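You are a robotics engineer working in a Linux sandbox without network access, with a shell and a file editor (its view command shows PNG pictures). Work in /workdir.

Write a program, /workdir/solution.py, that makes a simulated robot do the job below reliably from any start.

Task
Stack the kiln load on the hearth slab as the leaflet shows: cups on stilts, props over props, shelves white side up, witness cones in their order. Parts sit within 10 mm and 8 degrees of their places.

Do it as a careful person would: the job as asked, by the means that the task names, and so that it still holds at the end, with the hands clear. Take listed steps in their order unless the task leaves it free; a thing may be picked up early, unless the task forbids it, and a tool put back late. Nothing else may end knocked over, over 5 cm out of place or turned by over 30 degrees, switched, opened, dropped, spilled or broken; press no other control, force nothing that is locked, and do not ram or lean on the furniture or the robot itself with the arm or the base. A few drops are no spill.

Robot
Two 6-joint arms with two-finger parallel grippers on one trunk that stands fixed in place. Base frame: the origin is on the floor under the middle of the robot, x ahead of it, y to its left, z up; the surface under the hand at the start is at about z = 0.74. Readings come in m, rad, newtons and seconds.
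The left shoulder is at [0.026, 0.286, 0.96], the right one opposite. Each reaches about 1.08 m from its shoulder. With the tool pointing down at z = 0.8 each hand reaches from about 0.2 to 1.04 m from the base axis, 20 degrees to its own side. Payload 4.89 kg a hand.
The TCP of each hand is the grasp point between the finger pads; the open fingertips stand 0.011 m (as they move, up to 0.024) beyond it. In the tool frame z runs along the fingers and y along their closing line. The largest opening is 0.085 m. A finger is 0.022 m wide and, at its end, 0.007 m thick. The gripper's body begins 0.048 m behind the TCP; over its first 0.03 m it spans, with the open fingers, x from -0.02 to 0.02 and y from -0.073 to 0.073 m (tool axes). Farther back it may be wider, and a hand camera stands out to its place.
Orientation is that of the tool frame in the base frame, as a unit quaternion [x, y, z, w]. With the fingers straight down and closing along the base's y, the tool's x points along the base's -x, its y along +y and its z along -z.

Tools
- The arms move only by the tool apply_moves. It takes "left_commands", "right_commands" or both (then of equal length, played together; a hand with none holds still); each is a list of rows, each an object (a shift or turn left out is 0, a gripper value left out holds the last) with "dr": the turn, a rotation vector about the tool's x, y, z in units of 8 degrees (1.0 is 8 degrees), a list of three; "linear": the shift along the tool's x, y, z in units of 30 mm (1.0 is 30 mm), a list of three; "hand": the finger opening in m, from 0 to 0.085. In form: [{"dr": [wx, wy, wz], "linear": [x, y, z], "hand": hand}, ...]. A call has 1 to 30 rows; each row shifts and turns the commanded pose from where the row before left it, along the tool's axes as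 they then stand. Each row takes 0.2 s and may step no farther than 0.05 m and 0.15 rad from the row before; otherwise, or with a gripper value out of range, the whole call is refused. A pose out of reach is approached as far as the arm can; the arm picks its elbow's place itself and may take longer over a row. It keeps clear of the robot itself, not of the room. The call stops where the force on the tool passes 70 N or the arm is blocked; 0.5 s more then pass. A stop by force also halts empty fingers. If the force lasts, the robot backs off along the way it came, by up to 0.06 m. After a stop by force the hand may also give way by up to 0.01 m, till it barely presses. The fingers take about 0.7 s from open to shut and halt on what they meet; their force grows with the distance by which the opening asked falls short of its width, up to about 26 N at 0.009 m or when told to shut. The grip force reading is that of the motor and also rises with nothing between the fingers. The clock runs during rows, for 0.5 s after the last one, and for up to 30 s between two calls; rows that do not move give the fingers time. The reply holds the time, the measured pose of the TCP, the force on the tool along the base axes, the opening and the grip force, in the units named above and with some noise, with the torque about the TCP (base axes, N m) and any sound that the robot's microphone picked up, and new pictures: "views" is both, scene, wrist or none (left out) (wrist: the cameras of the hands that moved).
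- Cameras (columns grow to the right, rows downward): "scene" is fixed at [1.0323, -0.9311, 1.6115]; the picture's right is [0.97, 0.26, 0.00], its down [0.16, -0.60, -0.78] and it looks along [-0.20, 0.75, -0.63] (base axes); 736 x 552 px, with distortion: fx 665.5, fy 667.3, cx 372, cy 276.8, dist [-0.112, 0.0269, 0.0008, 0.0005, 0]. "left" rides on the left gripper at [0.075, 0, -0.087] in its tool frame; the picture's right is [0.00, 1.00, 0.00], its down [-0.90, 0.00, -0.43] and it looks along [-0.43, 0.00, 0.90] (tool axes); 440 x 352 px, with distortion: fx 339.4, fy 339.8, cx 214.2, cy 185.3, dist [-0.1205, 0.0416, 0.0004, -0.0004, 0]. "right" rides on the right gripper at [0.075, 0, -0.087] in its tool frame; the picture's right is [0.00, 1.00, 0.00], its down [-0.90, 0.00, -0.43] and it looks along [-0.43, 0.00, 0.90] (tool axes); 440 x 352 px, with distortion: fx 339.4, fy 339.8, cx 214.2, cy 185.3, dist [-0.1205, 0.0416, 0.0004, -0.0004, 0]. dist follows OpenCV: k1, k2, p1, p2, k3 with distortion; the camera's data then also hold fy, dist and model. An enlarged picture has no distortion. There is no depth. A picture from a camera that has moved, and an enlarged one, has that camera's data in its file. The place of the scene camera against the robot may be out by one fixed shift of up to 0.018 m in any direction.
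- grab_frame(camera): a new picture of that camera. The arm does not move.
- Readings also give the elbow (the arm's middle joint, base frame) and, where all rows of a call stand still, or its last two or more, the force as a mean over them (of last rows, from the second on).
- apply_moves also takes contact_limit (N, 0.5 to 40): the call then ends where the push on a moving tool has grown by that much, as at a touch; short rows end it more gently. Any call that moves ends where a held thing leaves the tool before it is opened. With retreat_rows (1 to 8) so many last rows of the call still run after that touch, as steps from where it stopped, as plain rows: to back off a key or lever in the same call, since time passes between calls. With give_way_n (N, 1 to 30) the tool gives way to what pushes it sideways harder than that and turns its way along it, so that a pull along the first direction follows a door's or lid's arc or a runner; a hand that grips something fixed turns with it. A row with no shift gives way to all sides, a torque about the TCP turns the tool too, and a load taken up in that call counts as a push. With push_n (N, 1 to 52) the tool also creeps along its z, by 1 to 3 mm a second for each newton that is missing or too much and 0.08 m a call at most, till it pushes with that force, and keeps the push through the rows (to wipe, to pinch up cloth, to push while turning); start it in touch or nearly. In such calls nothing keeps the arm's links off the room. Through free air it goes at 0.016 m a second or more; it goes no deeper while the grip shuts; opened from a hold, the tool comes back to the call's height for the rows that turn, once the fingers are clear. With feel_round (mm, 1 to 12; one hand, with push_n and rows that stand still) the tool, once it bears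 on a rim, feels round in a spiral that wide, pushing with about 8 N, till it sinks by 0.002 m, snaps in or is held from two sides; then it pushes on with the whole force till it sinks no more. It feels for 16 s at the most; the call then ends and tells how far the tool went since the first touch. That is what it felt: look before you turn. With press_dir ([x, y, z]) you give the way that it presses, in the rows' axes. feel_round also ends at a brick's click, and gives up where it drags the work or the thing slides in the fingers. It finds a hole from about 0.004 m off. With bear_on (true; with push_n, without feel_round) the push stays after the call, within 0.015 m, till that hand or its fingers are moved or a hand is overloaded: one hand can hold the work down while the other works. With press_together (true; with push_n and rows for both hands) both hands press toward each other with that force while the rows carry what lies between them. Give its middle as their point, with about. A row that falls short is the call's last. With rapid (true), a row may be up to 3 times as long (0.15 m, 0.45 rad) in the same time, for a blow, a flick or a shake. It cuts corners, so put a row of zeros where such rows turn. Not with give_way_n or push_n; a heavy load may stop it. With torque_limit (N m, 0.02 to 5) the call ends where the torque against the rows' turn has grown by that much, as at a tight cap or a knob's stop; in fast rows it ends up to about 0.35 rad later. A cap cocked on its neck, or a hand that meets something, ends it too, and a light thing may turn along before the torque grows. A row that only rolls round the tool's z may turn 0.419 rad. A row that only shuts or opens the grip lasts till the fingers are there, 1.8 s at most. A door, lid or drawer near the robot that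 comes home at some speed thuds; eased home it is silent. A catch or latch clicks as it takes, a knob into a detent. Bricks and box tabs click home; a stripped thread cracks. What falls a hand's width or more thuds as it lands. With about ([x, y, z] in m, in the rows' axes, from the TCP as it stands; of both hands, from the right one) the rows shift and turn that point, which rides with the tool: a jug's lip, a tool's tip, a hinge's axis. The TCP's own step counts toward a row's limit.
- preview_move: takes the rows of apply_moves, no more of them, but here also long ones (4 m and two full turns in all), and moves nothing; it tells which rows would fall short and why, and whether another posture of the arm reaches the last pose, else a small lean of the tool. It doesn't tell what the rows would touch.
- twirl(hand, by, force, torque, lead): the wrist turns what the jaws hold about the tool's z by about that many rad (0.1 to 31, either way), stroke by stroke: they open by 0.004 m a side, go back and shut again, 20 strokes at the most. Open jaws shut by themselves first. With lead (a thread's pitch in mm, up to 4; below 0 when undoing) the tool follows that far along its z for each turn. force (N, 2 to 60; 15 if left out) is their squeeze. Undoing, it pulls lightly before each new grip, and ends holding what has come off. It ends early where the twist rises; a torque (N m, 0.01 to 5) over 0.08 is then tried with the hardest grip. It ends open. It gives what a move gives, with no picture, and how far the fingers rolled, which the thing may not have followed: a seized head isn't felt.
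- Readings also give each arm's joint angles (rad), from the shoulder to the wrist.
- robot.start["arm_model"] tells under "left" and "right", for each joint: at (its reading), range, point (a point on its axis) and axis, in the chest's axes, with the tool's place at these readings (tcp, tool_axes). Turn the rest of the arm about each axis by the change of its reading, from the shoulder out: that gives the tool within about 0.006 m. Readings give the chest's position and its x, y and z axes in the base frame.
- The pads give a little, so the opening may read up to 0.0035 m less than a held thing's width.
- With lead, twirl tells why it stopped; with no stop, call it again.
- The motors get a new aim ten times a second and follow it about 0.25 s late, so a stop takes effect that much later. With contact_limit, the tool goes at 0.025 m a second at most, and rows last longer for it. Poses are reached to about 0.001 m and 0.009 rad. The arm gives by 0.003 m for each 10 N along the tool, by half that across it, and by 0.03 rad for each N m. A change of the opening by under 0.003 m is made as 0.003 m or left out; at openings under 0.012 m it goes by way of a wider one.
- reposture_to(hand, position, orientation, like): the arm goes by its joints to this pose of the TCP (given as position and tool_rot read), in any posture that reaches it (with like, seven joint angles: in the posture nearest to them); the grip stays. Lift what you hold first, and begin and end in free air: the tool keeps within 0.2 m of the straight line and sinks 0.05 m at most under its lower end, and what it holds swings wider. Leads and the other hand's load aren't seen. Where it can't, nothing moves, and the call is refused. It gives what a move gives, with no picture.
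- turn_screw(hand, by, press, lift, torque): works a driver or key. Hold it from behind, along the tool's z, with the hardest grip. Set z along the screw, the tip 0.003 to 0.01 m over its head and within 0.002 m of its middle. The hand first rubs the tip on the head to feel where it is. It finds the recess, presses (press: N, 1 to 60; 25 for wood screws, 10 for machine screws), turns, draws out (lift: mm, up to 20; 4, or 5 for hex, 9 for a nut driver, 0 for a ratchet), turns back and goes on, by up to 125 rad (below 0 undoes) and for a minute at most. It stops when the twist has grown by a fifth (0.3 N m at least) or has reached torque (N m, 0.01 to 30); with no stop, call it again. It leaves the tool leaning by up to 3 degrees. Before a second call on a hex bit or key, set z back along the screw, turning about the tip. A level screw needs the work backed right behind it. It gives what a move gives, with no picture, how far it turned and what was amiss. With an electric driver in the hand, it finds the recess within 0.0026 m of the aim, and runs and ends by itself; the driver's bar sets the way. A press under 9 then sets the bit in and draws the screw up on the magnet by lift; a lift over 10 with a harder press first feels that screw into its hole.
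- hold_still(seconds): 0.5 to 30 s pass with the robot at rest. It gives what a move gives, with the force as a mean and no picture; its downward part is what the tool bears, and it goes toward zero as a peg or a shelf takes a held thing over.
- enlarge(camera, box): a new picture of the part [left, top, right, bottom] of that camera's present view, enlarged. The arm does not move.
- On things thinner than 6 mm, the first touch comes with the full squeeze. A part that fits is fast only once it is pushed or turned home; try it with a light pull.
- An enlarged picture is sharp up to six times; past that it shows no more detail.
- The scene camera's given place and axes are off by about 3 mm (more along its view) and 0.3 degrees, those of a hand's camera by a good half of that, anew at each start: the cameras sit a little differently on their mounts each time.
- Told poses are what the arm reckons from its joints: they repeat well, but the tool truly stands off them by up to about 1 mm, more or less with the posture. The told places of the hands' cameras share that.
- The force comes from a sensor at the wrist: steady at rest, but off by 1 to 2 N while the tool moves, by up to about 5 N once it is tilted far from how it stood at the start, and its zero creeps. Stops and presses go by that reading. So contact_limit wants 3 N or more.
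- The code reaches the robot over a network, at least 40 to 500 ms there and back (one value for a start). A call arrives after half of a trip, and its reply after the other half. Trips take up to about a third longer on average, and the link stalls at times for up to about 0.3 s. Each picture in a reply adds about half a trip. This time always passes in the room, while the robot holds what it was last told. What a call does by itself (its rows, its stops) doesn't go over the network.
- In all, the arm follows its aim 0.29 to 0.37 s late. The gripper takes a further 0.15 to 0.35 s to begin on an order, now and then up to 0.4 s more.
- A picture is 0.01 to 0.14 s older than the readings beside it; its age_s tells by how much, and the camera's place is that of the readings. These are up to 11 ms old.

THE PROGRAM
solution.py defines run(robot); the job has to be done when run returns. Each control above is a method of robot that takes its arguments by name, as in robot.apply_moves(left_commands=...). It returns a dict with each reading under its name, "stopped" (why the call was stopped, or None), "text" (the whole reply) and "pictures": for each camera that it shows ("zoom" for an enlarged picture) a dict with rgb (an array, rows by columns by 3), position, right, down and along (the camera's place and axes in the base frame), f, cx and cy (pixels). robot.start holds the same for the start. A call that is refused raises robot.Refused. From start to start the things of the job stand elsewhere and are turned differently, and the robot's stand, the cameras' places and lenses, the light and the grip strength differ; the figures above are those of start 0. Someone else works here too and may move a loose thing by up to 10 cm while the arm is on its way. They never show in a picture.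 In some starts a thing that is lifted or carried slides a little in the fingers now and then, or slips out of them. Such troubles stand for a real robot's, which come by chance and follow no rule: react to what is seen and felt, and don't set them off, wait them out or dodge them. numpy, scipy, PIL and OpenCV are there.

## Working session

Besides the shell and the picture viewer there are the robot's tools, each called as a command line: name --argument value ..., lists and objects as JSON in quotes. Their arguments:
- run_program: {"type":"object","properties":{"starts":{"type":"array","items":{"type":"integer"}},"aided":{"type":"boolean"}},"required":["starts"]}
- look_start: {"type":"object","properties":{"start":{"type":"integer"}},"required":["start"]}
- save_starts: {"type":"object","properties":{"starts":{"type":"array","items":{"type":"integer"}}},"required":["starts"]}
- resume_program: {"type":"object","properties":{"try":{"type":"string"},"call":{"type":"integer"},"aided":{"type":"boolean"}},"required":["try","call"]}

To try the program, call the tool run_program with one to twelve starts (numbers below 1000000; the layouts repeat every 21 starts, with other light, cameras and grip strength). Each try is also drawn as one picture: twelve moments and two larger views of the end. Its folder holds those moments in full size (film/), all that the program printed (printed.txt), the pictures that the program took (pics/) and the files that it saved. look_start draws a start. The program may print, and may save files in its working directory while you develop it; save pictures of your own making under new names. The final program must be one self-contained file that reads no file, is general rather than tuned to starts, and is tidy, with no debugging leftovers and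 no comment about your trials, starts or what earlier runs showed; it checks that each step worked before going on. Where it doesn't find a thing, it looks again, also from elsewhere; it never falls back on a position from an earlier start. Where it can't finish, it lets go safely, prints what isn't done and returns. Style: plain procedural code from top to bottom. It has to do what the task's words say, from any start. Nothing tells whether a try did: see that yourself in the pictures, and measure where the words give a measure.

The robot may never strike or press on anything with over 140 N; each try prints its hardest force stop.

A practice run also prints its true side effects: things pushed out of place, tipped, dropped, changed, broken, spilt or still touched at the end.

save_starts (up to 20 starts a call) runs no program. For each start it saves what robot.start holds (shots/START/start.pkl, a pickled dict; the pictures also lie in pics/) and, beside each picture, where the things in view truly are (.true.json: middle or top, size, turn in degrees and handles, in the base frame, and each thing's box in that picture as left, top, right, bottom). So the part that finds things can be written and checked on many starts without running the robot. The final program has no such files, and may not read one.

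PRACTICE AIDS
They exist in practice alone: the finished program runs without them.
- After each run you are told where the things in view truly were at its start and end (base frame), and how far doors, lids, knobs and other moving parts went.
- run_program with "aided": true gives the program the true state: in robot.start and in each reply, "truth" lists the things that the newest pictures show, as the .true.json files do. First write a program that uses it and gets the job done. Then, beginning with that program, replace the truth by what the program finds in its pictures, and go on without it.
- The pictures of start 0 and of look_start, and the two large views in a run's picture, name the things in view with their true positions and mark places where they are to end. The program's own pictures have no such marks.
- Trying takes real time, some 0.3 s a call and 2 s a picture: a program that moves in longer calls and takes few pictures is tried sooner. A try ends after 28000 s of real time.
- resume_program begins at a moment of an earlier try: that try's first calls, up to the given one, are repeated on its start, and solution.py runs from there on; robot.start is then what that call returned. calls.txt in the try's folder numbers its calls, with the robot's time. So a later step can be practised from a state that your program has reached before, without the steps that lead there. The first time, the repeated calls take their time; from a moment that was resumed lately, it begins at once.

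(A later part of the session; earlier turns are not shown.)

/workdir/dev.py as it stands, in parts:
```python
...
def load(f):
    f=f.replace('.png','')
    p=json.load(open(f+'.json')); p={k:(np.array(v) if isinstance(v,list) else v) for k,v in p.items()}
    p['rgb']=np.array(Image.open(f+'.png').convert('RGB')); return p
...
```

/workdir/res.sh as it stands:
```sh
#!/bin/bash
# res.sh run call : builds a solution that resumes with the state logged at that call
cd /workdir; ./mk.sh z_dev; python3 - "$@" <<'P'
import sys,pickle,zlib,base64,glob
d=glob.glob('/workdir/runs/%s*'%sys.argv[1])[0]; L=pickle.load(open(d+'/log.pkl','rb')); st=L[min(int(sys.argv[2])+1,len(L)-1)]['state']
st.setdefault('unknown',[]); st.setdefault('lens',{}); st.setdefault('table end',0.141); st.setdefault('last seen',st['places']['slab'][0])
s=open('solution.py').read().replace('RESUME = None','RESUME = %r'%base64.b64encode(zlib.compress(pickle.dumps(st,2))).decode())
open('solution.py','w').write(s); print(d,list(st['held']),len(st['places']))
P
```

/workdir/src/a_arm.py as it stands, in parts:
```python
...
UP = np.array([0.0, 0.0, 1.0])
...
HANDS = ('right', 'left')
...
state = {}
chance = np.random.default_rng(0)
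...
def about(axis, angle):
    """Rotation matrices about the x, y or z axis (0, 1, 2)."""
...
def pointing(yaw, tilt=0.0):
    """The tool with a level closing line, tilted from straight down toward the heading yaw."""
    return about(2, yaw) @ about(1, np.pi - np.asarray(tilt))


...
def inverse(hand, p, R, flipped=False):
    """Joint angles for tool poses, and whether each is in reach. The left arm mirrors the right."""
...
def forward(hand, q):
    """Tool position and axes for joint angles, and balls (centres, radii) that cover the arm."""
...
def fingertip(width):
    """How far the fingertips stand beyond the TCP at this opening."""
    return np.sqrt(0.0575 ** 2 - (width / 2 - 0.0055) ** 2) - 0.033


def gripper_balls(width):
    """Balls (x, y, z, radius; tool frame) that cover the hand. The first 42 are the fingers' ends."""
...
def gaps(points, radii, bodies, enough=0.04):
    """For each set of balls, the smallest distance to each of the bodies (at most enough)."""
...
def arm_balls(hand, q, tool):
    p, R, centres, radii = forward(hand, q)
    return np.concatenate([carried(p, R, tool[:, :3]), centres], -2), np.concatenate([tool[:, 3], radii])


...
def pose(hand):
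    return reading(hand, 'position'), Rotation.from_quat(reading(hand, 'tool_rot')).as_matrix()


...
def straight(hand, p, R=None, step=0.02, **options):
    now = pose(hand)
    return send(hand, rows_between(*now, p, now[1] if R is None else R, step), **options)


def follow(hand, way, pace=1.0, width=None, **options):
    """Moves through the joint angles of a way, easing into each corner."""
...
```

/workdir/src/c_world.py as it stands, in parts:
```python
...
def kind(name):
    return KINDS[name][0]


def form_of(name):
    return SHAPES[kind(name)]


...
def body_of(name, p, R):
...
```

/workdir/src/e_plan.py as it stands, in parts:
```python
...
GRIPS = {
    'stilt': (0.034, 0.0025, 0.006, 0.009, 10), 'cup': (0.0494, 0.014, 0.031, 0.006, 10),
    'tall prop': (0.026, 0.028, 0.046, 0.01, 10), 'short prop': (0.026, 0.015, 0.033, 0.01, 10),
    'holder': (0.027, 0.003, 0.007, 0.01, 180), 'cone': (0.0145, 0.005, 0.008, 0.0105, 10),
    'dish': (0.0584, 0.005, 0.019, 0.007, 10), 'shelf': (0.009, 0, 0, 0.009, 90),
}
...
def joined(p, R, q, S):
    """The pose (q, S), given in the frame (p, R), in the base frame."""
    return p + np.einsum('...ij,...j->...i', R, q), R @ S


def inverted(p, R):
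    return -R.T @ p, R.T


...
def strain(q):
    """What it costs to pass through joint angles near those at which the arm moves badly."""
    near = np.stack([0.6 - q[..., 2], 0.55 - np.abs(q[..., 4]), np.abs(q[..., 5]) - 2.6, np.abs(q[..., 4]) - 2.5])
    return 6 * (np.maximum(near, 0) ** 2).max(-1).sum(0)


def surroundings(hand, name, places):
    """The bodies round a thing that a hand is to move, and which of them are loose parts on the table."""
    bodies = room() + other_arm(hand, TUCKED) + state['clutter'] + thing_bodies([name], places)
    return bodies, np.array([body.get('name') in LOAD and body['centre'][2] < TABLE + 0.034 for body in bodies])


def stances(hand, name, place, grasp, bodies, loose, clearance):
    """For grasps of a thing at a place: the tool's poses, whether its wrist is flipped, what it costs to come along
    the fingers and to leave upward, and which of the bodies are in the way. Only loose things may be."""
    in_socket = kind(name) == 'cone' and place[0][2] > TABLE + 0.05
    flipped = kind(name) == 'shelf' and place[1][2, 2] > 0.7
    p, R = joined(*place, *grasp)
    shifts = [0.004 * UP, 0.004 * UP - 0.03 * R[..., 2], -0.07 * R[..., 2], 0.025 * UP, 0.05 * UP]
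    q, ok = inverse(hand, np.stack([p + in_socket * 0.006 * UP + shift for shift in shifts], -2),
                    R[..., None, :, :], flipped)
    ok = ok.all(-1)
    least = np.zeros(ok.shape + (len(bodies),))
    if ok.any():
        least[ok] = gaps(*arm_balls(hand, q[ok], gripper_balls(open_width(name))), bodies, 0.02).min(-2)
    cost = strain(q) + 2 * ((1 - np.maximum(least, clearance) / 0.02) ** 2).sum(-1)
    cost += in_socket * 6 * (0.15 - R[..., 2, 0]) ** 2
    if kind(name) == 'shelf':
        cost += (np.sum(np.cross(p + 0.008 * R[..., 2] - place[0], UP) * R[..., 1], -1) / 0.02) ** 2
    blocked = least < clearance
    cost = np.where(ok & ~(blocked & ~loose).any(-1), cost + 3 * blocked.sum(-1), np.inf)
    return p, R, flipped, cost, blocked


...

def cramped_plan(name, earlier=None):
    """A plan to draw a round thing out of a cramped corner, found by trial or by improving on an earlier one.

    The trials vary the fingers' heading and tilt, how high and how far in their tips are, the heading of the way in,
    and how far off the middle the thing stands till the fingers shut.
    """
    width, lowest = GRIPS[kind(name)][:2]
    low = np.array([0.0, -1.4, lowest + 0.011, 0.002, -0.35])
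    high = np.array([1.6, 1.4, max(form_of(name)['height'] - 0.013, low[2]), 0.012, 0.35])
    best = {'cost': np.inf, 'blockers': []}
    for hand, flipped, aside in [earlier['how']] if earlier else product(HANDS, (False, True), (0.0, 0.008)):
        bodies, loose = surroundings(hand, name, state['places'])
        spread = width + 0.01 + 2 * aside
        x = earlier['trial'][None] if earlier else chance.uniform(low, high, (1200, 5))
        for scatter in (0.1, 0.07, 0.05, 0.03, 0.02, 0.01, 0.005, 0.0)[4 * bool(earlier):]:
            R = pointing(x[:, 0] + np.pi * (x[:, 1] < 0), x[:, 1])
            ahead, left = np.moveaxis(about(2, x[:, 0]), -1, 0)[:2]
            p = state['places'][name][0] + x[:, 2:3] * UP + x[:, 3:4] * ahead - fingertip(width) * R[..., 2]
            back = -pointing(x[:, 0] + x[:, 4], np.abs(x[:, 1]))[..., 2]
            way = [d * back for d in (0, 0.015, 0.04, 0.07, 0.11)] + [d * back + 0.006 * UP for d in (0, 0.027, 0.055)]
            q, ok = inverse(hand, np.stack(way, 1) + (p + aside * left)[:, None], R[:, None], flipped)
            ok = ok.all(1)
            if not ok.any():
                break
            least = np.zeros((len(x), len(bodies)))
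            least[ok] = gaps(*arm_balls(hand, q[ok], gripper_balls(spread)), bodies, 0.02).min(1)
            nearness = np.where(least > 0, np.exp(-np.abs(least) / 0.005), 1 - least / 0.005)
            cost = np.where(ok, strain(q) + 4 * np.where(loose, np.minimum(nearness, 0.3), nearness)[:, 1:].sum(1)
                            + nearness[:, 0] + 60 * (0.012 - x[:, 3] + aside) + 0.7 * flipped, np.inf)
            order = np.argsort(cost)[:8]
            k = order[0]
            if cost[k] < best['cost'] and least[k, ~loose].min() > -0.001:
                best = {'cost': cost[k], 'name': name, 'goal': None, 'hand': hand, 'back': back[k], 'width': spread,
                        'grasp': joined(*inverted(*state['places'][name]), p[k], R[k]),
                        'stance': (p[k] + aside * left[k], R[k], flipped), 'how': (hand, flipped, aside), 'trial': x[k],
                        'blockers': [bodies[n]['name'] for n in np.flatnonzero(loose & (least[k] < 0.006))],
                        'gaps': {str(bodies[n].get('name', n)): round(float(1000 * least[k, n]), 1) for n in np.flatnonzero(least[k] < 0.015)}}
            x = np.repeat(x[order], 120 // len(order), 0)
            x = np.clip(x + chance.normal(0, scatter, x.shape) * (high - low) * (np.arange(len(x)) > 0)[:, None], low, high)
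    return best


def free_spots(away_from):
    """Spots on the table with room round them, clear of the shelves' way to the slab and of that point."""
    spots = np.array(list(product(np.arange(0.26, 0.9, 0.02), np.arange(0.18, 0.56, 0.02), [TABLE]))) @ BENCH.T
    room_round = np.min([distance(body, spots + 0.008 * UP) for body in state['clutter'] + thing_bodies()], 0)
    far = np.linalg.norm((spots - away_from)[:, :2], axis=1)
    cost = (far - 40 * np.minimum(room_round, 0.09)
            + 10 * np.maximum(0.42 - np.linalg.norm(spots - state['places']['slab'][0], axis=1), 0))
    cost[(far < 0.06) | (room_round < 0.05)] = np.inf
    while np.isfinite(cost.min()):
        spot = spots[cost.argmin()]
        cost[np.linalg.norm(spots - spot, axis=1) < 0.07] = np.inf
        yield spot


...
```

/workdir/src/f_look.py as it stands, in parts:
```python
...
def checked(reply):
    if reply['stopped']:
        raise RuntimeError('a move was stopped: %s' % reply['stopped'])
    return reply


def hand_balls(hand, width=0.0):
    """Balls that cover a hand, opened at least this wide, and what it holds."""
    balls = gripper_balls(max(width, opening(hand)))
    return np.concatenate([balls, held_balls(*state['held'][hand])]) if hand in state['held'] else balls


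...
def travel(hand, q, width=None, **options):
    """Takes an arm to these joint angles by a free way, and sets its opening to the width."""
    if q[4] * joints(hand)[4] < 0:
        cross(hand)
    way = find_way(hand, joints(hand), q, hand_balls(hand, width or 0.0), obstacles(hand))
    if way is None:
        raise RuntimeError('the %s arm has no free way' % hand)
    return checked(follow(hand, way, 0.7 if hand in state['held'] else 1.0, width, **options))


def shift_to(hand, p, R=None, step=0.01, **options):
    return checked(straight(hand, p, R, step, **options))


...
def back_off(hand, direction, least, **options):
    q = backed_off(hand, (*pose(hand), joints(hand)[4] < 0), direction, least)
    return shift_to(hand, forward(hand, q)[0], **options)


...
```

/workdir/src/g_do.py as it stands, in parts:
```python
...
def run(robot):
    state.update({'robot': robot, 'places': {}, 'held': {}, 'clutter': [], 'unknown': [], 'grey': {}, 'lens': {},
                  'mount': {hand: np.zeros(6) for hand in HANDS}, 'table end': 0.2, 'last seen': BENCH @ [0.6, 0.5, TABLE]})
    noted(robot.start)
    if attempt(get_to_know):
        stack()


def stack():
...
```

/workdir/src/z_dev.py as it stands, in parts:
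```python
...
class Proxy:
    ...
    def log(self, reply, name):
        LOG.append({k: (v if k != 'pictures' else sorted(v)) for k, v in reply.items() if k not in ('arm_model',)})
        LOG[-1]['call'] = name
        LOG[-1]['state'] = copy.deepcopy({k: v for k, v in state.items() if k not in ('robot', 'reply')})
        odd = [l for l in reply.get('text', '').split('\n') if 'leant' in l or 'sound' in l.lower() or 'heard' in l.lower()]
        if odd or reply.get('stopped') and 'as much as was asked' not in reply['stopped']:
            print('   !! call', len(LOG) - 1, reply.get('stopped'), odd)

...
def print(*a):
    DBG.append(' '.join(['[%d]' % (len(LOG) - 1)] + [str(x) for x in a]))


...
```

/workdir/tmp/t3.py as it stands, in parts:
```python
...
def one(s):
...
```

View /workdir/start0/pics/000_scene.png

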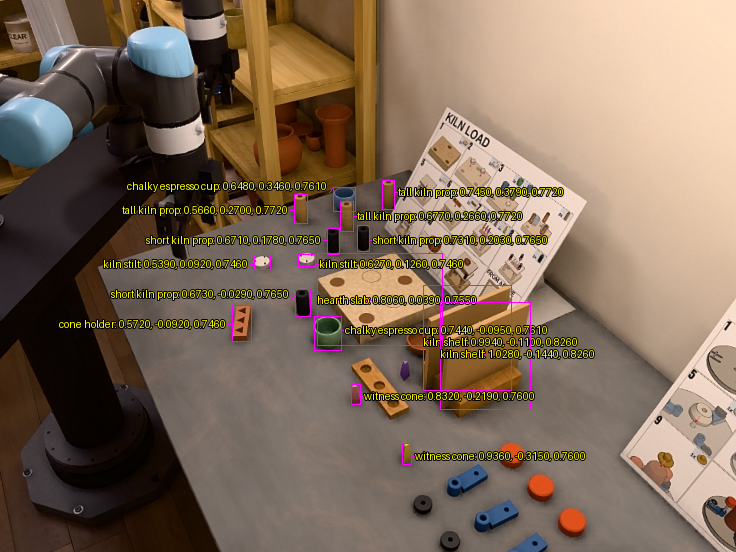

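```bash
cd /workdir && cat tmp/t3.py; echo ------; cat tmp/t5.py; echo ------; cat ev.py ev2.py; echo -----; cat vdev.py; cat fake.py; ls runs | tail -12
```

```text
from vdev import *
import time,sys; np.set_printoptions(precision=3)
from multiprocessing import Pool
cv2.setNumThreads(1)
def one(s):
    S.state.update(pickle.load(open(f'tmp/world{s}.pkl','rb'))); now=S.state['places']; t=time.time(); S.state['table end']=0.19 if s==18 else 0.141
    for n in now:
        if S.kind(n) not in('shelf','leaflet'): now[n][0][2]=.74
    d=lambda n:np.linalg.norm(now[n][0]-now['slab'][0])
    if d('first shelf')>d('second shelf'): now['first shelf'],now['second shelf']=now['second shelf'],now['first shelf']
    o=[]
    for k in range(40):
        if not S.to_do(): break
        n=S.to_do()[0]
        try: P=S.next_plan(n)
        except RuntimeError as e:
            o.append('FAIL %s %s'%(n,(now[n][0]@S.BENCH).round(2))); now[n]=S.goal_of(n,now); continue
        P['was']=now[P['name']]; P['goal']=P['goal'] or (next(S.free_spots(now[n][0])),np.eye(3)); now[P['name']]=P['goal']; aside=P['goal'][0][2]<.75
        if 'shelf' in P['name']: g=P['grasp']; o.append('S %.1f ax%.0f in%.0f arm%.0f'%(P['cost'],g[0][0]*1000 if abs(g[0][0])<.06 else g[0][1]*1000,(0.08-np.abs(g[0][:2]).max())*1000,1000*np.cross(P['stance'][0]+.008*P['stance'][1][:,2]-P['was'][0],S.UP)@P['stance'][1][:,1]))
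        elif aside or P['cost']>4 or P['hand']=='left': o.append('%s%s %s %.1f t%d'%('>' if aside else '',P['name'],P['hand'][0],P['cost'],np.degrees(np.arccos(-P['stance'][1][2,2]*.9999)))+(' %s %s %s'%(P['how'],P['trial'].round(3),P['gaps']) if 'how' in P else ''))
    return '%2d %.0fs '%(s,time.time()-t)+' | '.join(o)
with Pool(2) as p:
    for o in p.imap(one,range(21)): print(o)
------
from vdev import *
import time,sys; np.set_printoptions(precision=3,suppress=True)
from solution import *
import solution as S
print=S._print
S.state.update(pickle.load(open('runs/031_start44/log.pkl','rb'))[103]['state'])
name=[n for n,(p,R) in S.state['places'].items() if abs(p[0]-.771)<.01 and abs(p[1]-.432)<.01][0]; print(name,S.state['table end'],S.state['places'][name][0]@BENCH,S.state['places']['leaflet'][0]@BENCH)
width=.026
# wider search: heading, tilt, height, depth, way-in heading, roll, aside, way-in tilt
for rollmax in (0.0,0.2,0.35):
  low=np.array([-0.3,-1.5,.022,.002,-.5,-rollmax-1e-9,-.01,-.4]); high=np.array([1.9,1.5,.042,.012,.5,rollmax,.01,.4])
  for hand,flipped in product(HANDS,(False,True)):
    bodies,loose=surroundings(hand,name,S.state['places']); x=chance.uniform(low,high,(12000,8)); res=None
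    for scatter in (.1,.1,.07,.07,.05,.05,.03,.03,.02,.02,.01,.005,0):
        R=pointing(x[:,0]+np.pi*(x[:,1]<0),x[:,1])@about(2,x[:,5]); ahead,left=np.moveaxis(about(2,x[:,0]),-1,0)[:2]
        p=S.state['places'][name][0]+x[:,2:3]*UP+x[:,3:4]*ahead-fingertip(width)*R[...,2]
        back=-pointing(x[:,0]+x[:,4],np.abs(x[:,1])+x[:,7])[...,2]
        way=[d*back for d in (0,.015,.04,.07,.11)]+[d*back+.006*UP for d in (0,.027,.055)]
        q,ok=inverse(hand,np.stack(way,1)+(p+x[:,6:7]*left)[:,None],R[:,None],flipped); ok=ok.all(1)
        if not ok.any(): break
        least=np.full((len(x),len(bodies)),-1.)
        least[ok]=gaps(*arm_balls(hand,q[ok],gripper_balls(.05)),bodies,.02).min(1)
        cost=-least[:,~loose].min(1)+.3*(.012-x[:,3]); o=np.argsort(cost)[:10]; k=o[0]; res=(x[k],q[k,0],q[k,4],{str(bodies[n].get('name',n)):round(1000*least[k,n],1) for n in np.flatnonzero(least[k]<.015)})
        x=np.repeat(x[o],40,0); x=np.clip(x+chance.normal(0,scatter,x.shape)*(high-low)*(np.arange(len(x))>0)[:,None],low,high)
    if res: print(rollmax,hand,flipped,res[0],res[1],{k:float(v) for k,v in res[3].items()})
------
import sys,glob,pickle,numpy as np
def events(d):
    L=pickle.load(open(d+'/log.pkl','rb'))
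    return L
if __name__=='__main__':
    d=glob.glob('/workdir/runs/%s_start%s'%(sys.argv[1],sys.argv[2]))[0]
    a,b=(int(sys.argv[3]),int(sys.argv[4])) if len(sys.argv)>3 else (0,9999)
    for l in open(d+'/dbg.txt'):
        if l.startswith('['):
            n=int(l[1:l.index(']')])
        if a<=n<=b: print(l.rstrip()[:230])
import sys,glob,pickle,numpy as np
from scipy.spatial.transform import Rotation
np.set_printoptions(precision=1,suppress=True,linewidth=200)
def events(d):
    L=pickle.load(open(d+'/log.pkl','rb')); known=[]; out=[]; last=None; rel={}
    for n,r in enumerate(L):
        if 'right_position' in r: last=r
        T=r.get('truth') or []
        held={h:v[0] for h,v in r['state'].get('held',{}).items()}
        for h in ('left','right'):
            if h not in held or 'right_position' not in r:
                if h not in held: rel.pop(h,None)
                continue
            p=np.array(r[h+'_position']); R=Rotation.from_quat(r[h+'_tool_rot']).as_matrix()
            key=held[h].split()[-1]
            C=[t for t in T if key in t['name'] and np.linalg.norm(t['centre']-p)<0.11]
            if C:
                t=min(C,key=lambda t:np.linalg.norm(t['centre']-p)); x=(t['centre']-p)@R*1000
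                if h in rel and rel[h][0]==held[h] and np.linalg.norm(x-rel[h][1])>2.5: out.append(f'{n} t={r["t"]} {held[h]} slid {x-rel[h][1]} base {R@(x-rel[h][1])} tilt {t["tilt"]} open {r[h+"_opening"]}')
                rel[h]=(held[h],x)
        used=set()
        new=[]
        for t in T:
            c=np.array(t['centre']); K=[k for k in range(len(known)) if known[k]['name']==t['name'] and np.linalg.norm(c-known[k]['centre'])<0.0025 and abs(known[k]['tilt']-t['tilt'])<4 and k not in used]
            if K: used.add(K[0])
            else: new.append(t)
        for t in new:
            c=np.array(t['centre']); K=[k for k in range(len(known)) if known[k]['name']==t['name'] and k not in used]
            total={'tall kiln prop':3,'short kiln prop':3,'witness cone':3,'kiln stilt':2,'chalky espresso cup':2,'kiln shelf':2}.get(t['name'],1)
            near=any(np.linalg.norm(c-last[h+'_position'])<0.11 and held[h].split()[-1] in t['name'] for h in held)
            if sum(k['name']==t['name'] for k in known)<total and not near: known.append(t); used.add(len(known)-1); continue
            if not K: continue
            k=min(K,key=lambda k:np.linalg.norm(c-known[k]['centre'])-0.5*known[k].get('near',0))
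            if not near and not known[k].get('near'): out.append(f'{n} t={last["t"]} {t["name"]} moved {known[k]["centre"]} -> {t["centre"]} yaw {known[k]["yaw"]}->{t["yaw"]} tilt {t["tilt"]}')
            known[k]=dict(t,near=near); used.add(k)
        for k in used:
            if not held: known[k]['near']=False
        if r.get('stopped') and 'as much' not in r['stopped']: out.append(f'{n} t={r["t"]} {held} '+r['stopped'][:70])
        for l in r.get('text','').split('\n'):
            if any(w in l for w in('sound','thud','leant','click','heard')): out.append(f'{n} '+l[:150])
    return out
if __name__=='__main__':
    for d in sorted(glob.glob('/workdir/runs/%s_start%s'%(sys.argv[1],sys.argv[2] if len(sys.argv)>2 else '*'))):
        print(d[-11:]); print('\n'.join('   '+e for e in events(d)))
-----
import sys; sys.path.insert(0,'/workdir')
from dev import *
import solution as S
from scipy.spatial.transform import Rotation
MOUNT=np.array([[0,1,0],[-.9028,0,-.43],[-.43,0,.9028]]).T
def reset(): S.state.update(places={},clutter=[],grey={},mount={h:np.zeros(6) for h in S.HANDS},held={},lens={},unknown=[],**{'table end':0.141})
reset()
def pic(f,cam=None,opening=.085):
    r=load(f); c=cam or ('left' if 'left' in f else 'right')
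    R=Rotation.from_matrix(np.array([r['right'],r['down'],r['along']]).T@MOUNT.T)
    o=S.other(c); q=np.array([0.3, -0.9, 2.0, 1.1, 1.57, 0.3]); po,Ro=S.forward(o,q)[:2]
    S.state['reply']={c+'_position':r['position']-R.as_matrix()@S.CAMERA_PLACE,c+'_tool_rot':R.as_quat(),c+'_opening':opening,
       o+'_position':po,o+'_tool_rot':Rotation.from_matrix(Ro).as_quat(),o+'_opening':.085,o+'_joint angles':np.insert(q,2,0)}
    return S.prepared(r,c)
def logged(d,n,cam):
    """picture of call n in a recorded try"""
    L=pickle.load(open(d+'/log.pkl','rb')); S.state['reply']=L[n]
    f=glob.glob(f'{d}/pics/{n:03d}_*.png'); f=[x for x in f if cam in x or 'zoom' in x][0]
    return S.prepared(load(f),cam)
def draw(P,form,p,R,k=2,im=None,col=(0,255,255)):
    if im is None: im=cv2.resize(P['rgb'].astype(np.uint8),None,fx=k,fy=k,interpolation=cv2.INTER_CUBIC)
    pts,n,o=S.edge_points(form,p,R,P)
    for u,v in (S.project(P,S.carried(p,R,pts))+.5)*k-.5:
        if abs(u)<1e4 and abs(v)<1e4: cv2.circle(im,(int(round(u)),int(round(v))),1 if k>1.5 else 0,col,-1)
    return im
def overlay(P,k=1,places=None):
    im=None
    for n,(p,R) in (places or S.state['places']).items(): im=draw(P,S.form_of(n),p,R,k,im)
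    for b in S.state['clutter']:
        uv=(S.project(P,S.carried(b['centre'],b['R'],S.oblong(*b['half'][:2],-b['half'][2])))+.5)*k
        if np.abs(uv).max()<3000: cv2.polylines(im,[uv.astype(np.int32)],True,(255,0,255),1)
    return im
def yaw(R): return np.degrees(np.arctan2(R[1,0],R[0,0]))
def old_survey(s):
    d=glob.glob(f'/workdir/runs/0[01][09]_start{s}')[0]
    return [pic(f) for f in sorted(glob.glob(d+'/pics/*.png')) if 'scene' not in f and '000_' not in f]
TN={'slab':'hearth slab','tall prop':'tall kiln prop','short prop':'short kiln prop','stilt':'kiln stilt','cup':'chalky espresso cup','shelf':'kiln shelf','holder':'cone holder','cone':'witness cone'}
def terr(s,kind,p,R):
    c=p+R[:,2]*S.SHAPES[kind]['height']/2
    T=[t for t in truth(s) if t['name']==TN.get(kind)]
    if not T: return None
    t=min(T,key=lambda t:np.linalg.norm(c-t['centre'])); f=S.SHAPES[kind]['folds']
    y=yaw(R) if kind!='shelf' else np.degrees(S.heading(R[:,2]))
    return np.linalg.norm((c-t['centre'])[:2])*1000, (S.wrap(y-t['yaw'],360/(f if kind!='shelf' else 1)) if f else 0)
def recorded(d,upto=999):
    """all whole pictures of a recorded try, in order"""
    L=pickle.load(open(d+'/log.pkl','rb')); out=[]
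    for n,r in enumerate(L[:upto]):
        for cam in r.get('pictures',[]):
            if cam in ('left','right'):
                S.state['reply']=r; out.append(S.prepared(load(f'{d}/pics/{n:03d}_{cam}'),cam))
    return out
def survey(s):
    reset(); d=glob.glob(f'/workdir/runs/02[45]_start{s+21}')[0]
    L=pickle.load(open(d+'/log.pkl','rb')); F=sorted(glob.glob(d+'/pics/*_right.png'))[1:]; R=[r for r in L[1:] if r.get('pictures')]
    out=[]
    for f,r in zip(F,R): S.state['reply']=r; out.append(S.prepared(load(f),'right'))
    return out
class Run:
    """a recorded try: pictures by call number, with the program's state at that call"""
    def __init__(s,d):
        s.d=glob.glob(f'/workdir/runs/{d}*')[0]; s.L=pickle.load(open(s.d+'/log.pkl','rb'))
        F=sorted(glob.glob(s.d+'/pics/*.png')); nums=sorted({os.path.basename(f).split('_')[0] for f in F},key=int)
        s.num=dict(zip([n for n,r in enumerate(s.L) if r.get('pictures')],nums))
    def at(s,n,later=0):
        import copy
        S.state.update(copy.deepcopy(s.L[min(n+later,len(s.L)-1)]['state']))
        k=n
        while 'right_position' not in s.L[k]: k-=1
        S.state['reply']=s.L[k]
    def pic(s,n,cam=None,later=0):
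        s.at(n,later); c=s.L[n]['pictures']; name='zoom' if 'zoom' in c else (cam or c[0])
        raw=load(f'{s.d}/pics/{s.num[n]}_{name}')
        if name=='zoom': cam=min(S.HANDS,key=lambda h:np.linalg.norm(S.pose(h)[0]-raw['position']))
        else: cam=name
        return S.prepared(raw,cam)
import solution as S, pickle, time, numpy as np, sys
from scipy.spatial.transform import Rotation
class Fake:
    def __init__(s,d): s.start=d; s.r=dict(d)
    def apply_moves(s,views=None,**k):
        for h in S.HANDS:
            if h+'_commands' in k:
                p=np.array(s.r[h+'_position']);R=Rotation.from_quat(s.r[h+'_tool_rot']).as_matrix()
                for row in k[h+'_commands']:
                    p=p+R@np.array(row['linear'])*.03; R=R@S.turn_matrix(np.array(row['dr'])*np.radians(8))
                q,ok=S.inverse(h,p,R); s.r=dict(s.r)
                s.r[h+'_position']=p; s.r[h+'_tool_rot']=Rotation.from_matrix(R).as_quat(); s.r[h+'_joint angles']=np.insert(q,2,0)
        return s.r
for s in map(int,sys.argv[1:]):
    t=time.time(); d=pickle.load(open(f'shots/{s}/start.pkl','rb')); S.noted(d); print(s,'start gap',S.arm_gap('left',S.joints('left'),S.gripper_balls(.085),S.room()),S.arm_gap('left',S.joints('left'),S.gripper_balls(.085),S.room(False)),S.joints('left'))
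    S._run(Fake(d)); print(time.time()-t)
028_start2
029_start1
030_start1
031_start42
031_start44
031_start46
031_start47
031_start48
031_start58
031_start60
031_start61
032_start2
```

```bash
cd /workdir && python3 - <<'E'
import pickle,glob,collections,re
C=collections.Counter()
for d in sorted(glob.glob('runs/031*')):
    L=pickle.load(open(d+'/log.pkl','rb'))
    for n,r in enumerate(L):
        for l in r.get('text','').split('\n'):
            if not re.match(r'^(t|left_|right_|chest)',l): C[re.sub(r'[-\d.]+','#',l)[:260]]+=1
for k,v in C.most_common(40): print(v,k)
print(L[50].keys())
E
python3 ev.py 031 48 | tail -42
```

```text
1594 right joints allow a turn about the tool's z of: [#, #]
150 left joints allow a turn about the tool's z of: [#, #]
101 stopped in row # (right hand): the force on the tool changed by as much as was asked; the commanded pose now lies on the row's line, as far along as the tool got
94 # times; it has an f, cx and cy of its own
18 left hand out of reach, approached as far as the arm can: row # (row #: the arm would meet the robot's body; short by # m and # rad)
3 stopped in row # (left hand): the force on the tool changed by as much as was asked; the commanded pose now lies on the row's line, as far along as the tool got
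2 stopped in row # (right hand): the held thing left the tool; the commanded pose is now the measured one
dict_keys(['stopped', 'text', 't', 'left_position', 'left_tool_rot', 'left_force', 'left_ft_torque', 'left_opening', 'left_grip_force', 'left_joint angles', 'left_elbow', 'right_position', 'right_tool_rot', 'right_force', 'right_ft_torque', 'right_opening', 'right_grip_force', 'right_joint angles', 'right_elbow', "right joints allow a turn about the tool's z of", 'chest position', 'chest axes', 'truth', 'pictures', 'call', 'state'])
[97]   grip 25.7 17.1 [0.1 0.2 0.1]
[99]   held 0.53 False [ 1.5 -0.1 -1.1] [-0.   0.9  0. ] open 25.7
[102]   down -0.2 [0.6 0.1] [0.1 0.7 0.5]
[104]   look 0.74 [0.7 0.6 0. ] [-0. -0. -0.]
[104]   off [0.7 1.5 0. ] 140.1
[104] pink cone right 7.3 tilt 55 aside
[107]   look 0.91 [-1.4 -0.7  0. ] [-0.  -0.   2.1]
[107] Trouble: the way to the pink cone is not free
[107] first shelf right 2.3 tilt 50
[109]   look 0.85 [-0.7 -0.1 -1.2] [ 0.2 -0.  -0.4]
[112]   grip 8.7 21.3 [ 0.2 -0.2 -0.3]
[118]   held 0.80 True [-2.1  0.3  7.1] [ 0.2 -3.6 -0.8] open 9.3
[121]   down 1.8 [ 0.5 -0.6] [-0.3  0.1 -1.3]
[124]   look 0.78 [-0.6  0.9  1. ] [-0.2 -0.2  0.2]
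[124]   off [-0.8  0.2  1. ] 90.4
[124] holder right 1.4 tilt 12
[129]   look 0.87 [-0.5  0.9  0. ] [ 0.  -0.  -0.2]
[132]   grip 26.7 19.8 [-0.2 -0.2 -0.2]
[134]   held 0.88 True [ 0.7 -0.4  3.1] [-0.   0.6  0. ] open 26.7
[137]   down 1.0 [0.7 0.6] [-0.2  0.6  0.7]
[140]   look 0.90 [-0.1  0.1  0. ] [ 0.   0.  -0.1]
[140]   off [-0.1  0.9  0. ] -0.3
[140] yellow cone right 1.6 tilt 12
[143]   look 0.96 [-0.5 -0.4  0. ] [ 0.  -0.   1.7]
[146]   grip 13.9 17.7 [-0.3  1.   0.2]
[148]   held 0.43 True [-1.8  0.2  0.7] [ 0.  -3.3 -0. ] open 13.9
[151]    level -0.6
[152]    rim 0.87 0.88 holder [ 1.  -1.1  0.3] cone [1.2 0.5 0.9] to go [-1.5 -5.4  0. ] [-3.8 -0.4  0.5]
[152]    ways [3.6 5.7 1.3] deepest 3.6
[153]    start [ 0.   0.4 -0.7]
[154]    end 16 [-0.  -0.4  1. ] [-0.2  1.1  1. ]
[157]   look 0.43 [0.5 0.5 0. ] [-0.  -0.  -0.3]
[158]   look 0.87 [-0.9 -0.6  0. ] [-0.  -0.  -0.2]
[158]   off [1.5 0.1 0. ] -120.5
[158] Trouble: no hand can get at the pink cone
[158] Trouble: no hand can get at the pink cone
[158] Trouble: no hand can get at the pink cone
[158] Trouble: no hand can get at the pink cone
[158] Trouble: no hand can get at the pink cone
[158] Trouble: no hand can get at the pink cone
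[159] Not done: pink cone, purple cone, first short prop, second short prop, third short prop, second shelf, dish
[160] cpu 88.1
```

```bash
cd /workdir && python3 - <<'E'
import re
s=open('src/e_plan.py').read()
a=s.index('def cramped_plan'); b=s.index('def free_spots')
new='''def cramped_plan(name, earlier=None):
    """A plan to draw a round thing out of a cramped corner, found by trial or by improving on an earlier one.

    The trials vary the fingers' heading and tilt, how high and how far in their tips are, and the heading and tilt
    of the way in. The thing may stand off the middle till the fingers shut.
    """
    (width, lowest), place = GRIPS[kind(name)][:2], state['places'][name]
    low = np.array([0.0, -1.4, lowest + 0.011, 0.002, -0.55, -0.4])
    high = np.array([1.6, 1.4, max(form_of(name)['height'] - 0.013, low[2]), 0.012, 0.55, 0.0])
    best = {'cost': np.inf, 'blockers': []}
    for hand, flipped, aside in [earlier['how']] if earlier else product(HANDS, (False, True), (0.0, 0.009)):
        bodies, loose = surroundings(hand, name, state['places'])
        spread = width + 0.01 + 2 * aside
        x = earlier['trial'][None] if earlier else chance.uniform(low, high, (2500, len(low)))
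        for scatter in (0.1, 0.1, 0.07, 0.05, 0.03, 0.02, 0.02, 0.01, 0.005, 0.0)[5 * bool(earlier):]:
            R = pointing(x[:, 0] + np.pi * (x[:, 1] < 0), x[:, 1])
            ahead, left = np.moveaxis(about(2, x[:, 0]), -1, 0)[:2]
            p = place[0] + x[:, 2:3] * UP + x[:, 3:4] * ahead - fingertip(width) * R[..., 2]
            back = -pointing(x[:, 0] + x[:, 4], np.abs(x[:, 1]) + x[:, 5])[..., 2]
            way = [d * back for d in (0, 0.01, 0.02, 0.04, 0.07, 0.11)] + [d * back + 0.006 * UP for d in (0, 0.055)]
            q, ok = inverse(hand, np.stack(way, 1) + (p + aside * left)[:, None], R[:, None], flipped)
            ok = ok.all(1)
            if not ok.any():
                break
            least = np.zeros((len(x), len(bodies) + 1))
            least[ok] = gaps(*arm_balls(hand, q[ok], gripper_balls(spread)), bodies + [body_of(name, *place)], 0.02).min(1)
            nearness = np.where(least > 0, np.exp(-np.abs(least) / 0.005), 1 - least / 0.005)
            firm = np.where(loose, np.minimum(nearness[:, :-1], 0.3), nearness[:, :-1])
            cost = np.where(ok, strain(q) + 4 * firm[:, 1:].sum(1) + nearness[:, 0] + nearness[:, -1] ** 2
                            + 60 * (0.012 - x[:, 3] + aside) + 0.7 * flipped, np.inf)
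            order = np.argsort(cost)[:10]
            k = order[0]
            if cost[k] < best['cost'] and least[k, :-1][~loose].min() > -0.001:
                best = {'cost': cost[k], 'name': name, 'goal': None, 'hand': hand, 'back': back[k], 'width': spread,
                        'grasp': joined(*inverted(*place), p[k], R[k]),
                        'stance': (p[k] + aside * left[k], R[k], flipped), 'how': (hand, flipped, aside), 'trial': x[k],
                        'blockers': [bodies[n]['name'] for n in np.flatnonzero(loose & (least[k, :-1] < 0.006))]}
                best['gaps'] = {str((bodies + [{'name': 'self'}])[n].get('name', n)): round(float(1000 * least[k, n]), 1) for n in np.flatnonzero(least[k] < 0.015)}  #D
            x = np.repeat(x[order], 16, 0)
            x = np.clip(x + chance.normal(0, scatter, x.shape) * (high - low) * (np.arange(len(x)) > 0)[:, None], low, high)
    return best


'''
s=s[:a]+new+s[b:]
s=s.replace('''    cost += in_socket * 6 * (0.15 - R[..., 2, 0]) ** 2
''','''    cost += in_socket * 6 * (0.15 - R[..., 2, 0]) ** 2
    for at, axes in state['shunned'][hand]:
        cost += 4 * (np.linalg.norm(p - at, axis=-1) < 0.13) * (np.linalg.norm(R - axes, axis=(-1, -2)) < 0.5)
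''')
open('src/e_plan.py','w').write(s)

s=open('src/f_look.py').read()
s=s.replace('''def hand_balls(hand, width=0.0):''','''def arrived(reply, hand, p, R):
    """Makes sure that a move ended at its aim. An aim that the arm fell short of is shunned from then on."""
    checked(reply)
    if np.linalg.norm(pose(hand)[0] - p) > 0.006 or np.abs(pose(hand)[1] - R).max() > 0.06:
        state['shunned'][hand].append((p, R))
        raise RuntimeError('the %s arm fell short' % hand)


def hand_balls(hand, width=0.0):''')
s=s.replace('''    return checked(follow(hand, way, 0.7 if hand in state['held'] else 1.0, width, **options))''','''    reply = follow(hand, way, 0.7 if hand in state['held'] else 1.0, width, **options)
    arrived(reply, hand, *forward(hand, q)[:2])''')
s=s.replace('''    return checked(straight(hand, p, R, step, **options))''','''    R = pose(hand)[1] if R is None else R
    arrived(straight(hand, p, R, step, **options), hand, p, R)''')
s=s.replace("    return shift_to(hand, forward(hand, q)[0], **options)","    shift_to(hand, forward(hand, q)[0], **options)")
open('src/f_look.py','w').write(s)
s=open('src/g_do.py').read()
s=s.replace("""'grey': {}, 'lens': {},
""","""'grey': {}, 'lens': {},
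                  'shunned': {hand: [] for hand in HANDS},
""")
open('src/g_do.py','w').write(s)
s=open('vdev.py').read()
s=s.replace("lens={},unknown=[],","lens={},unknown=[],shunned={h:[] for h in S.HANDS},")
open('vdev.py','w').write(s)
s=open('res.sh').read()
s=s.replace("st.setdefault('unknown',[]);","st.setdefault('unknown',[]); st.setdefault('shunned',{'left':[],'right':[]});")
open('res.sh','w').write(s)
E
./mk.sh z_dev && time OMP_NUM_THREADS=1 python3 -c "exec(open('tmp/t3.py').read())"
```

```text
 0 19s S 3.7 ax2 in-1 arm-5 | S 0.8 ax4 in9 arm1
 1 20s S 1.2 ax10 in4 arm-5 | S 0.9 ax4 in9 arm-1
 2 26s >second short prop l 10.0 t65 ('left', False, 0.0) [ 1.033 -1.152  0.033  0.006 -0.55  -0.258] {'0': 4.1, '2': 4.4, 'leaflet': 2.9, 'self': 1.0} | S 2.4 ax13 in-2 arm-8 | S 3.1 ax7 in3 arm0
 3 17s S 1.4 ax1 in-2 arm-4 | S 0.5 ax6 in10 arm2
 4 25s >third tall prop l 6.5 t63 ('left', True, 0.0) [ 1.215  1.105  0.052  0.007  0.019 -0.37 ] {'0': 10.1, '2': 10.8, 'self': 5.0} | S 6.7 ax37 in-2 arm32 | S 0.9 ax4 in9 arm-1
 5 26s third tall prop l 4.4 t65 | >pink cone r 4.1 t35 | S 1.9 ax2 in-1 arm5 | S 0.8 ax4 in9 arm-1
 6 34s >pink cone r 7.4 t55 | S 2.2 ax2 in-1 arm-5 | S 0.9 ax4 in9 arm-1
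 7 17s S 1.1 ax10 in4 arm5 | S 0.8 ax4 in9 arm-1
 8 40s >first short prop r 0.1 t0 | S 1.5 ax1 in-2 arm4 | S 1.5 ax3 in8 arm-3
 9 16s S 1.1 ax-2 in4 arm7 | S 1.0 ax4 in9 arm-1
10 18s S 0.6 ax-2 in5 arm-5 | S 0.5 ax8 in11 arm5
11 17s S 1.4 ax1 in-2 arm4 | S 0.8 ax4 in9 arm-1
12 16s S 1.3 ax1 in-2 arm4 | S 1.0 ax4 in9 arm1
13 16s S 1.4 ax1 in-2 arm4 | S 2.3 ax8 in3 arm-2
14 21s >holder r 2.7 t12 | S 1.0 ax-2 in4 arm7 | S 0.8 ax4 in9 arm1
15 42s S 1.4 ax1 in-2 arm-4 | purple cone l 4.1 t12 | S 1.1 ax4 in9 arm1
16 28s >third tall prop r 6.3 t58 ('right', False, 0.0) [ 0.489  1.024  0.052  0.002  0.023 -0.278] {'leaflet': 12.0, 'self': 5.1} | S 6.7 ax37 in-2 arm32 | purple cone l 2.8 t12 | S 1.0 ax4 in9 arm-1
17 18s S 2.1 ax10 in5 arm8 | S 0.5 ax6 in10 arm2
18 16s S 2.9 ax2 in-1 arm5 | S 10.4 ax6 in10 arm-63
19 27s >second short prop l 6.5 t62 ('left', False, 0.009) [ 0.792 -1.092  0.037  0.01   0.034 -0.392] {'0': 13.6, '2': 10.4, 'leaflet': 9.8, 'self': 5.0} | S 1.1 ax10 in4 arm-5 | S 0.8 ax4 in9 arm1
20 32s >first tall prop r 6.5 t52 ('right', False, 0.0) [ 0.597  0.92   0.052  0.002 -0.175 -0.294] {'leaflet': 10.5, 'second short prop': 14.8, 'self': 5.0} | S 2.3 ax1 in-2 arm-4 | S 1.5 ax3 in8 arm3
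real	4m11.350s
user	7m59.405s
sys	0m5.970s
```

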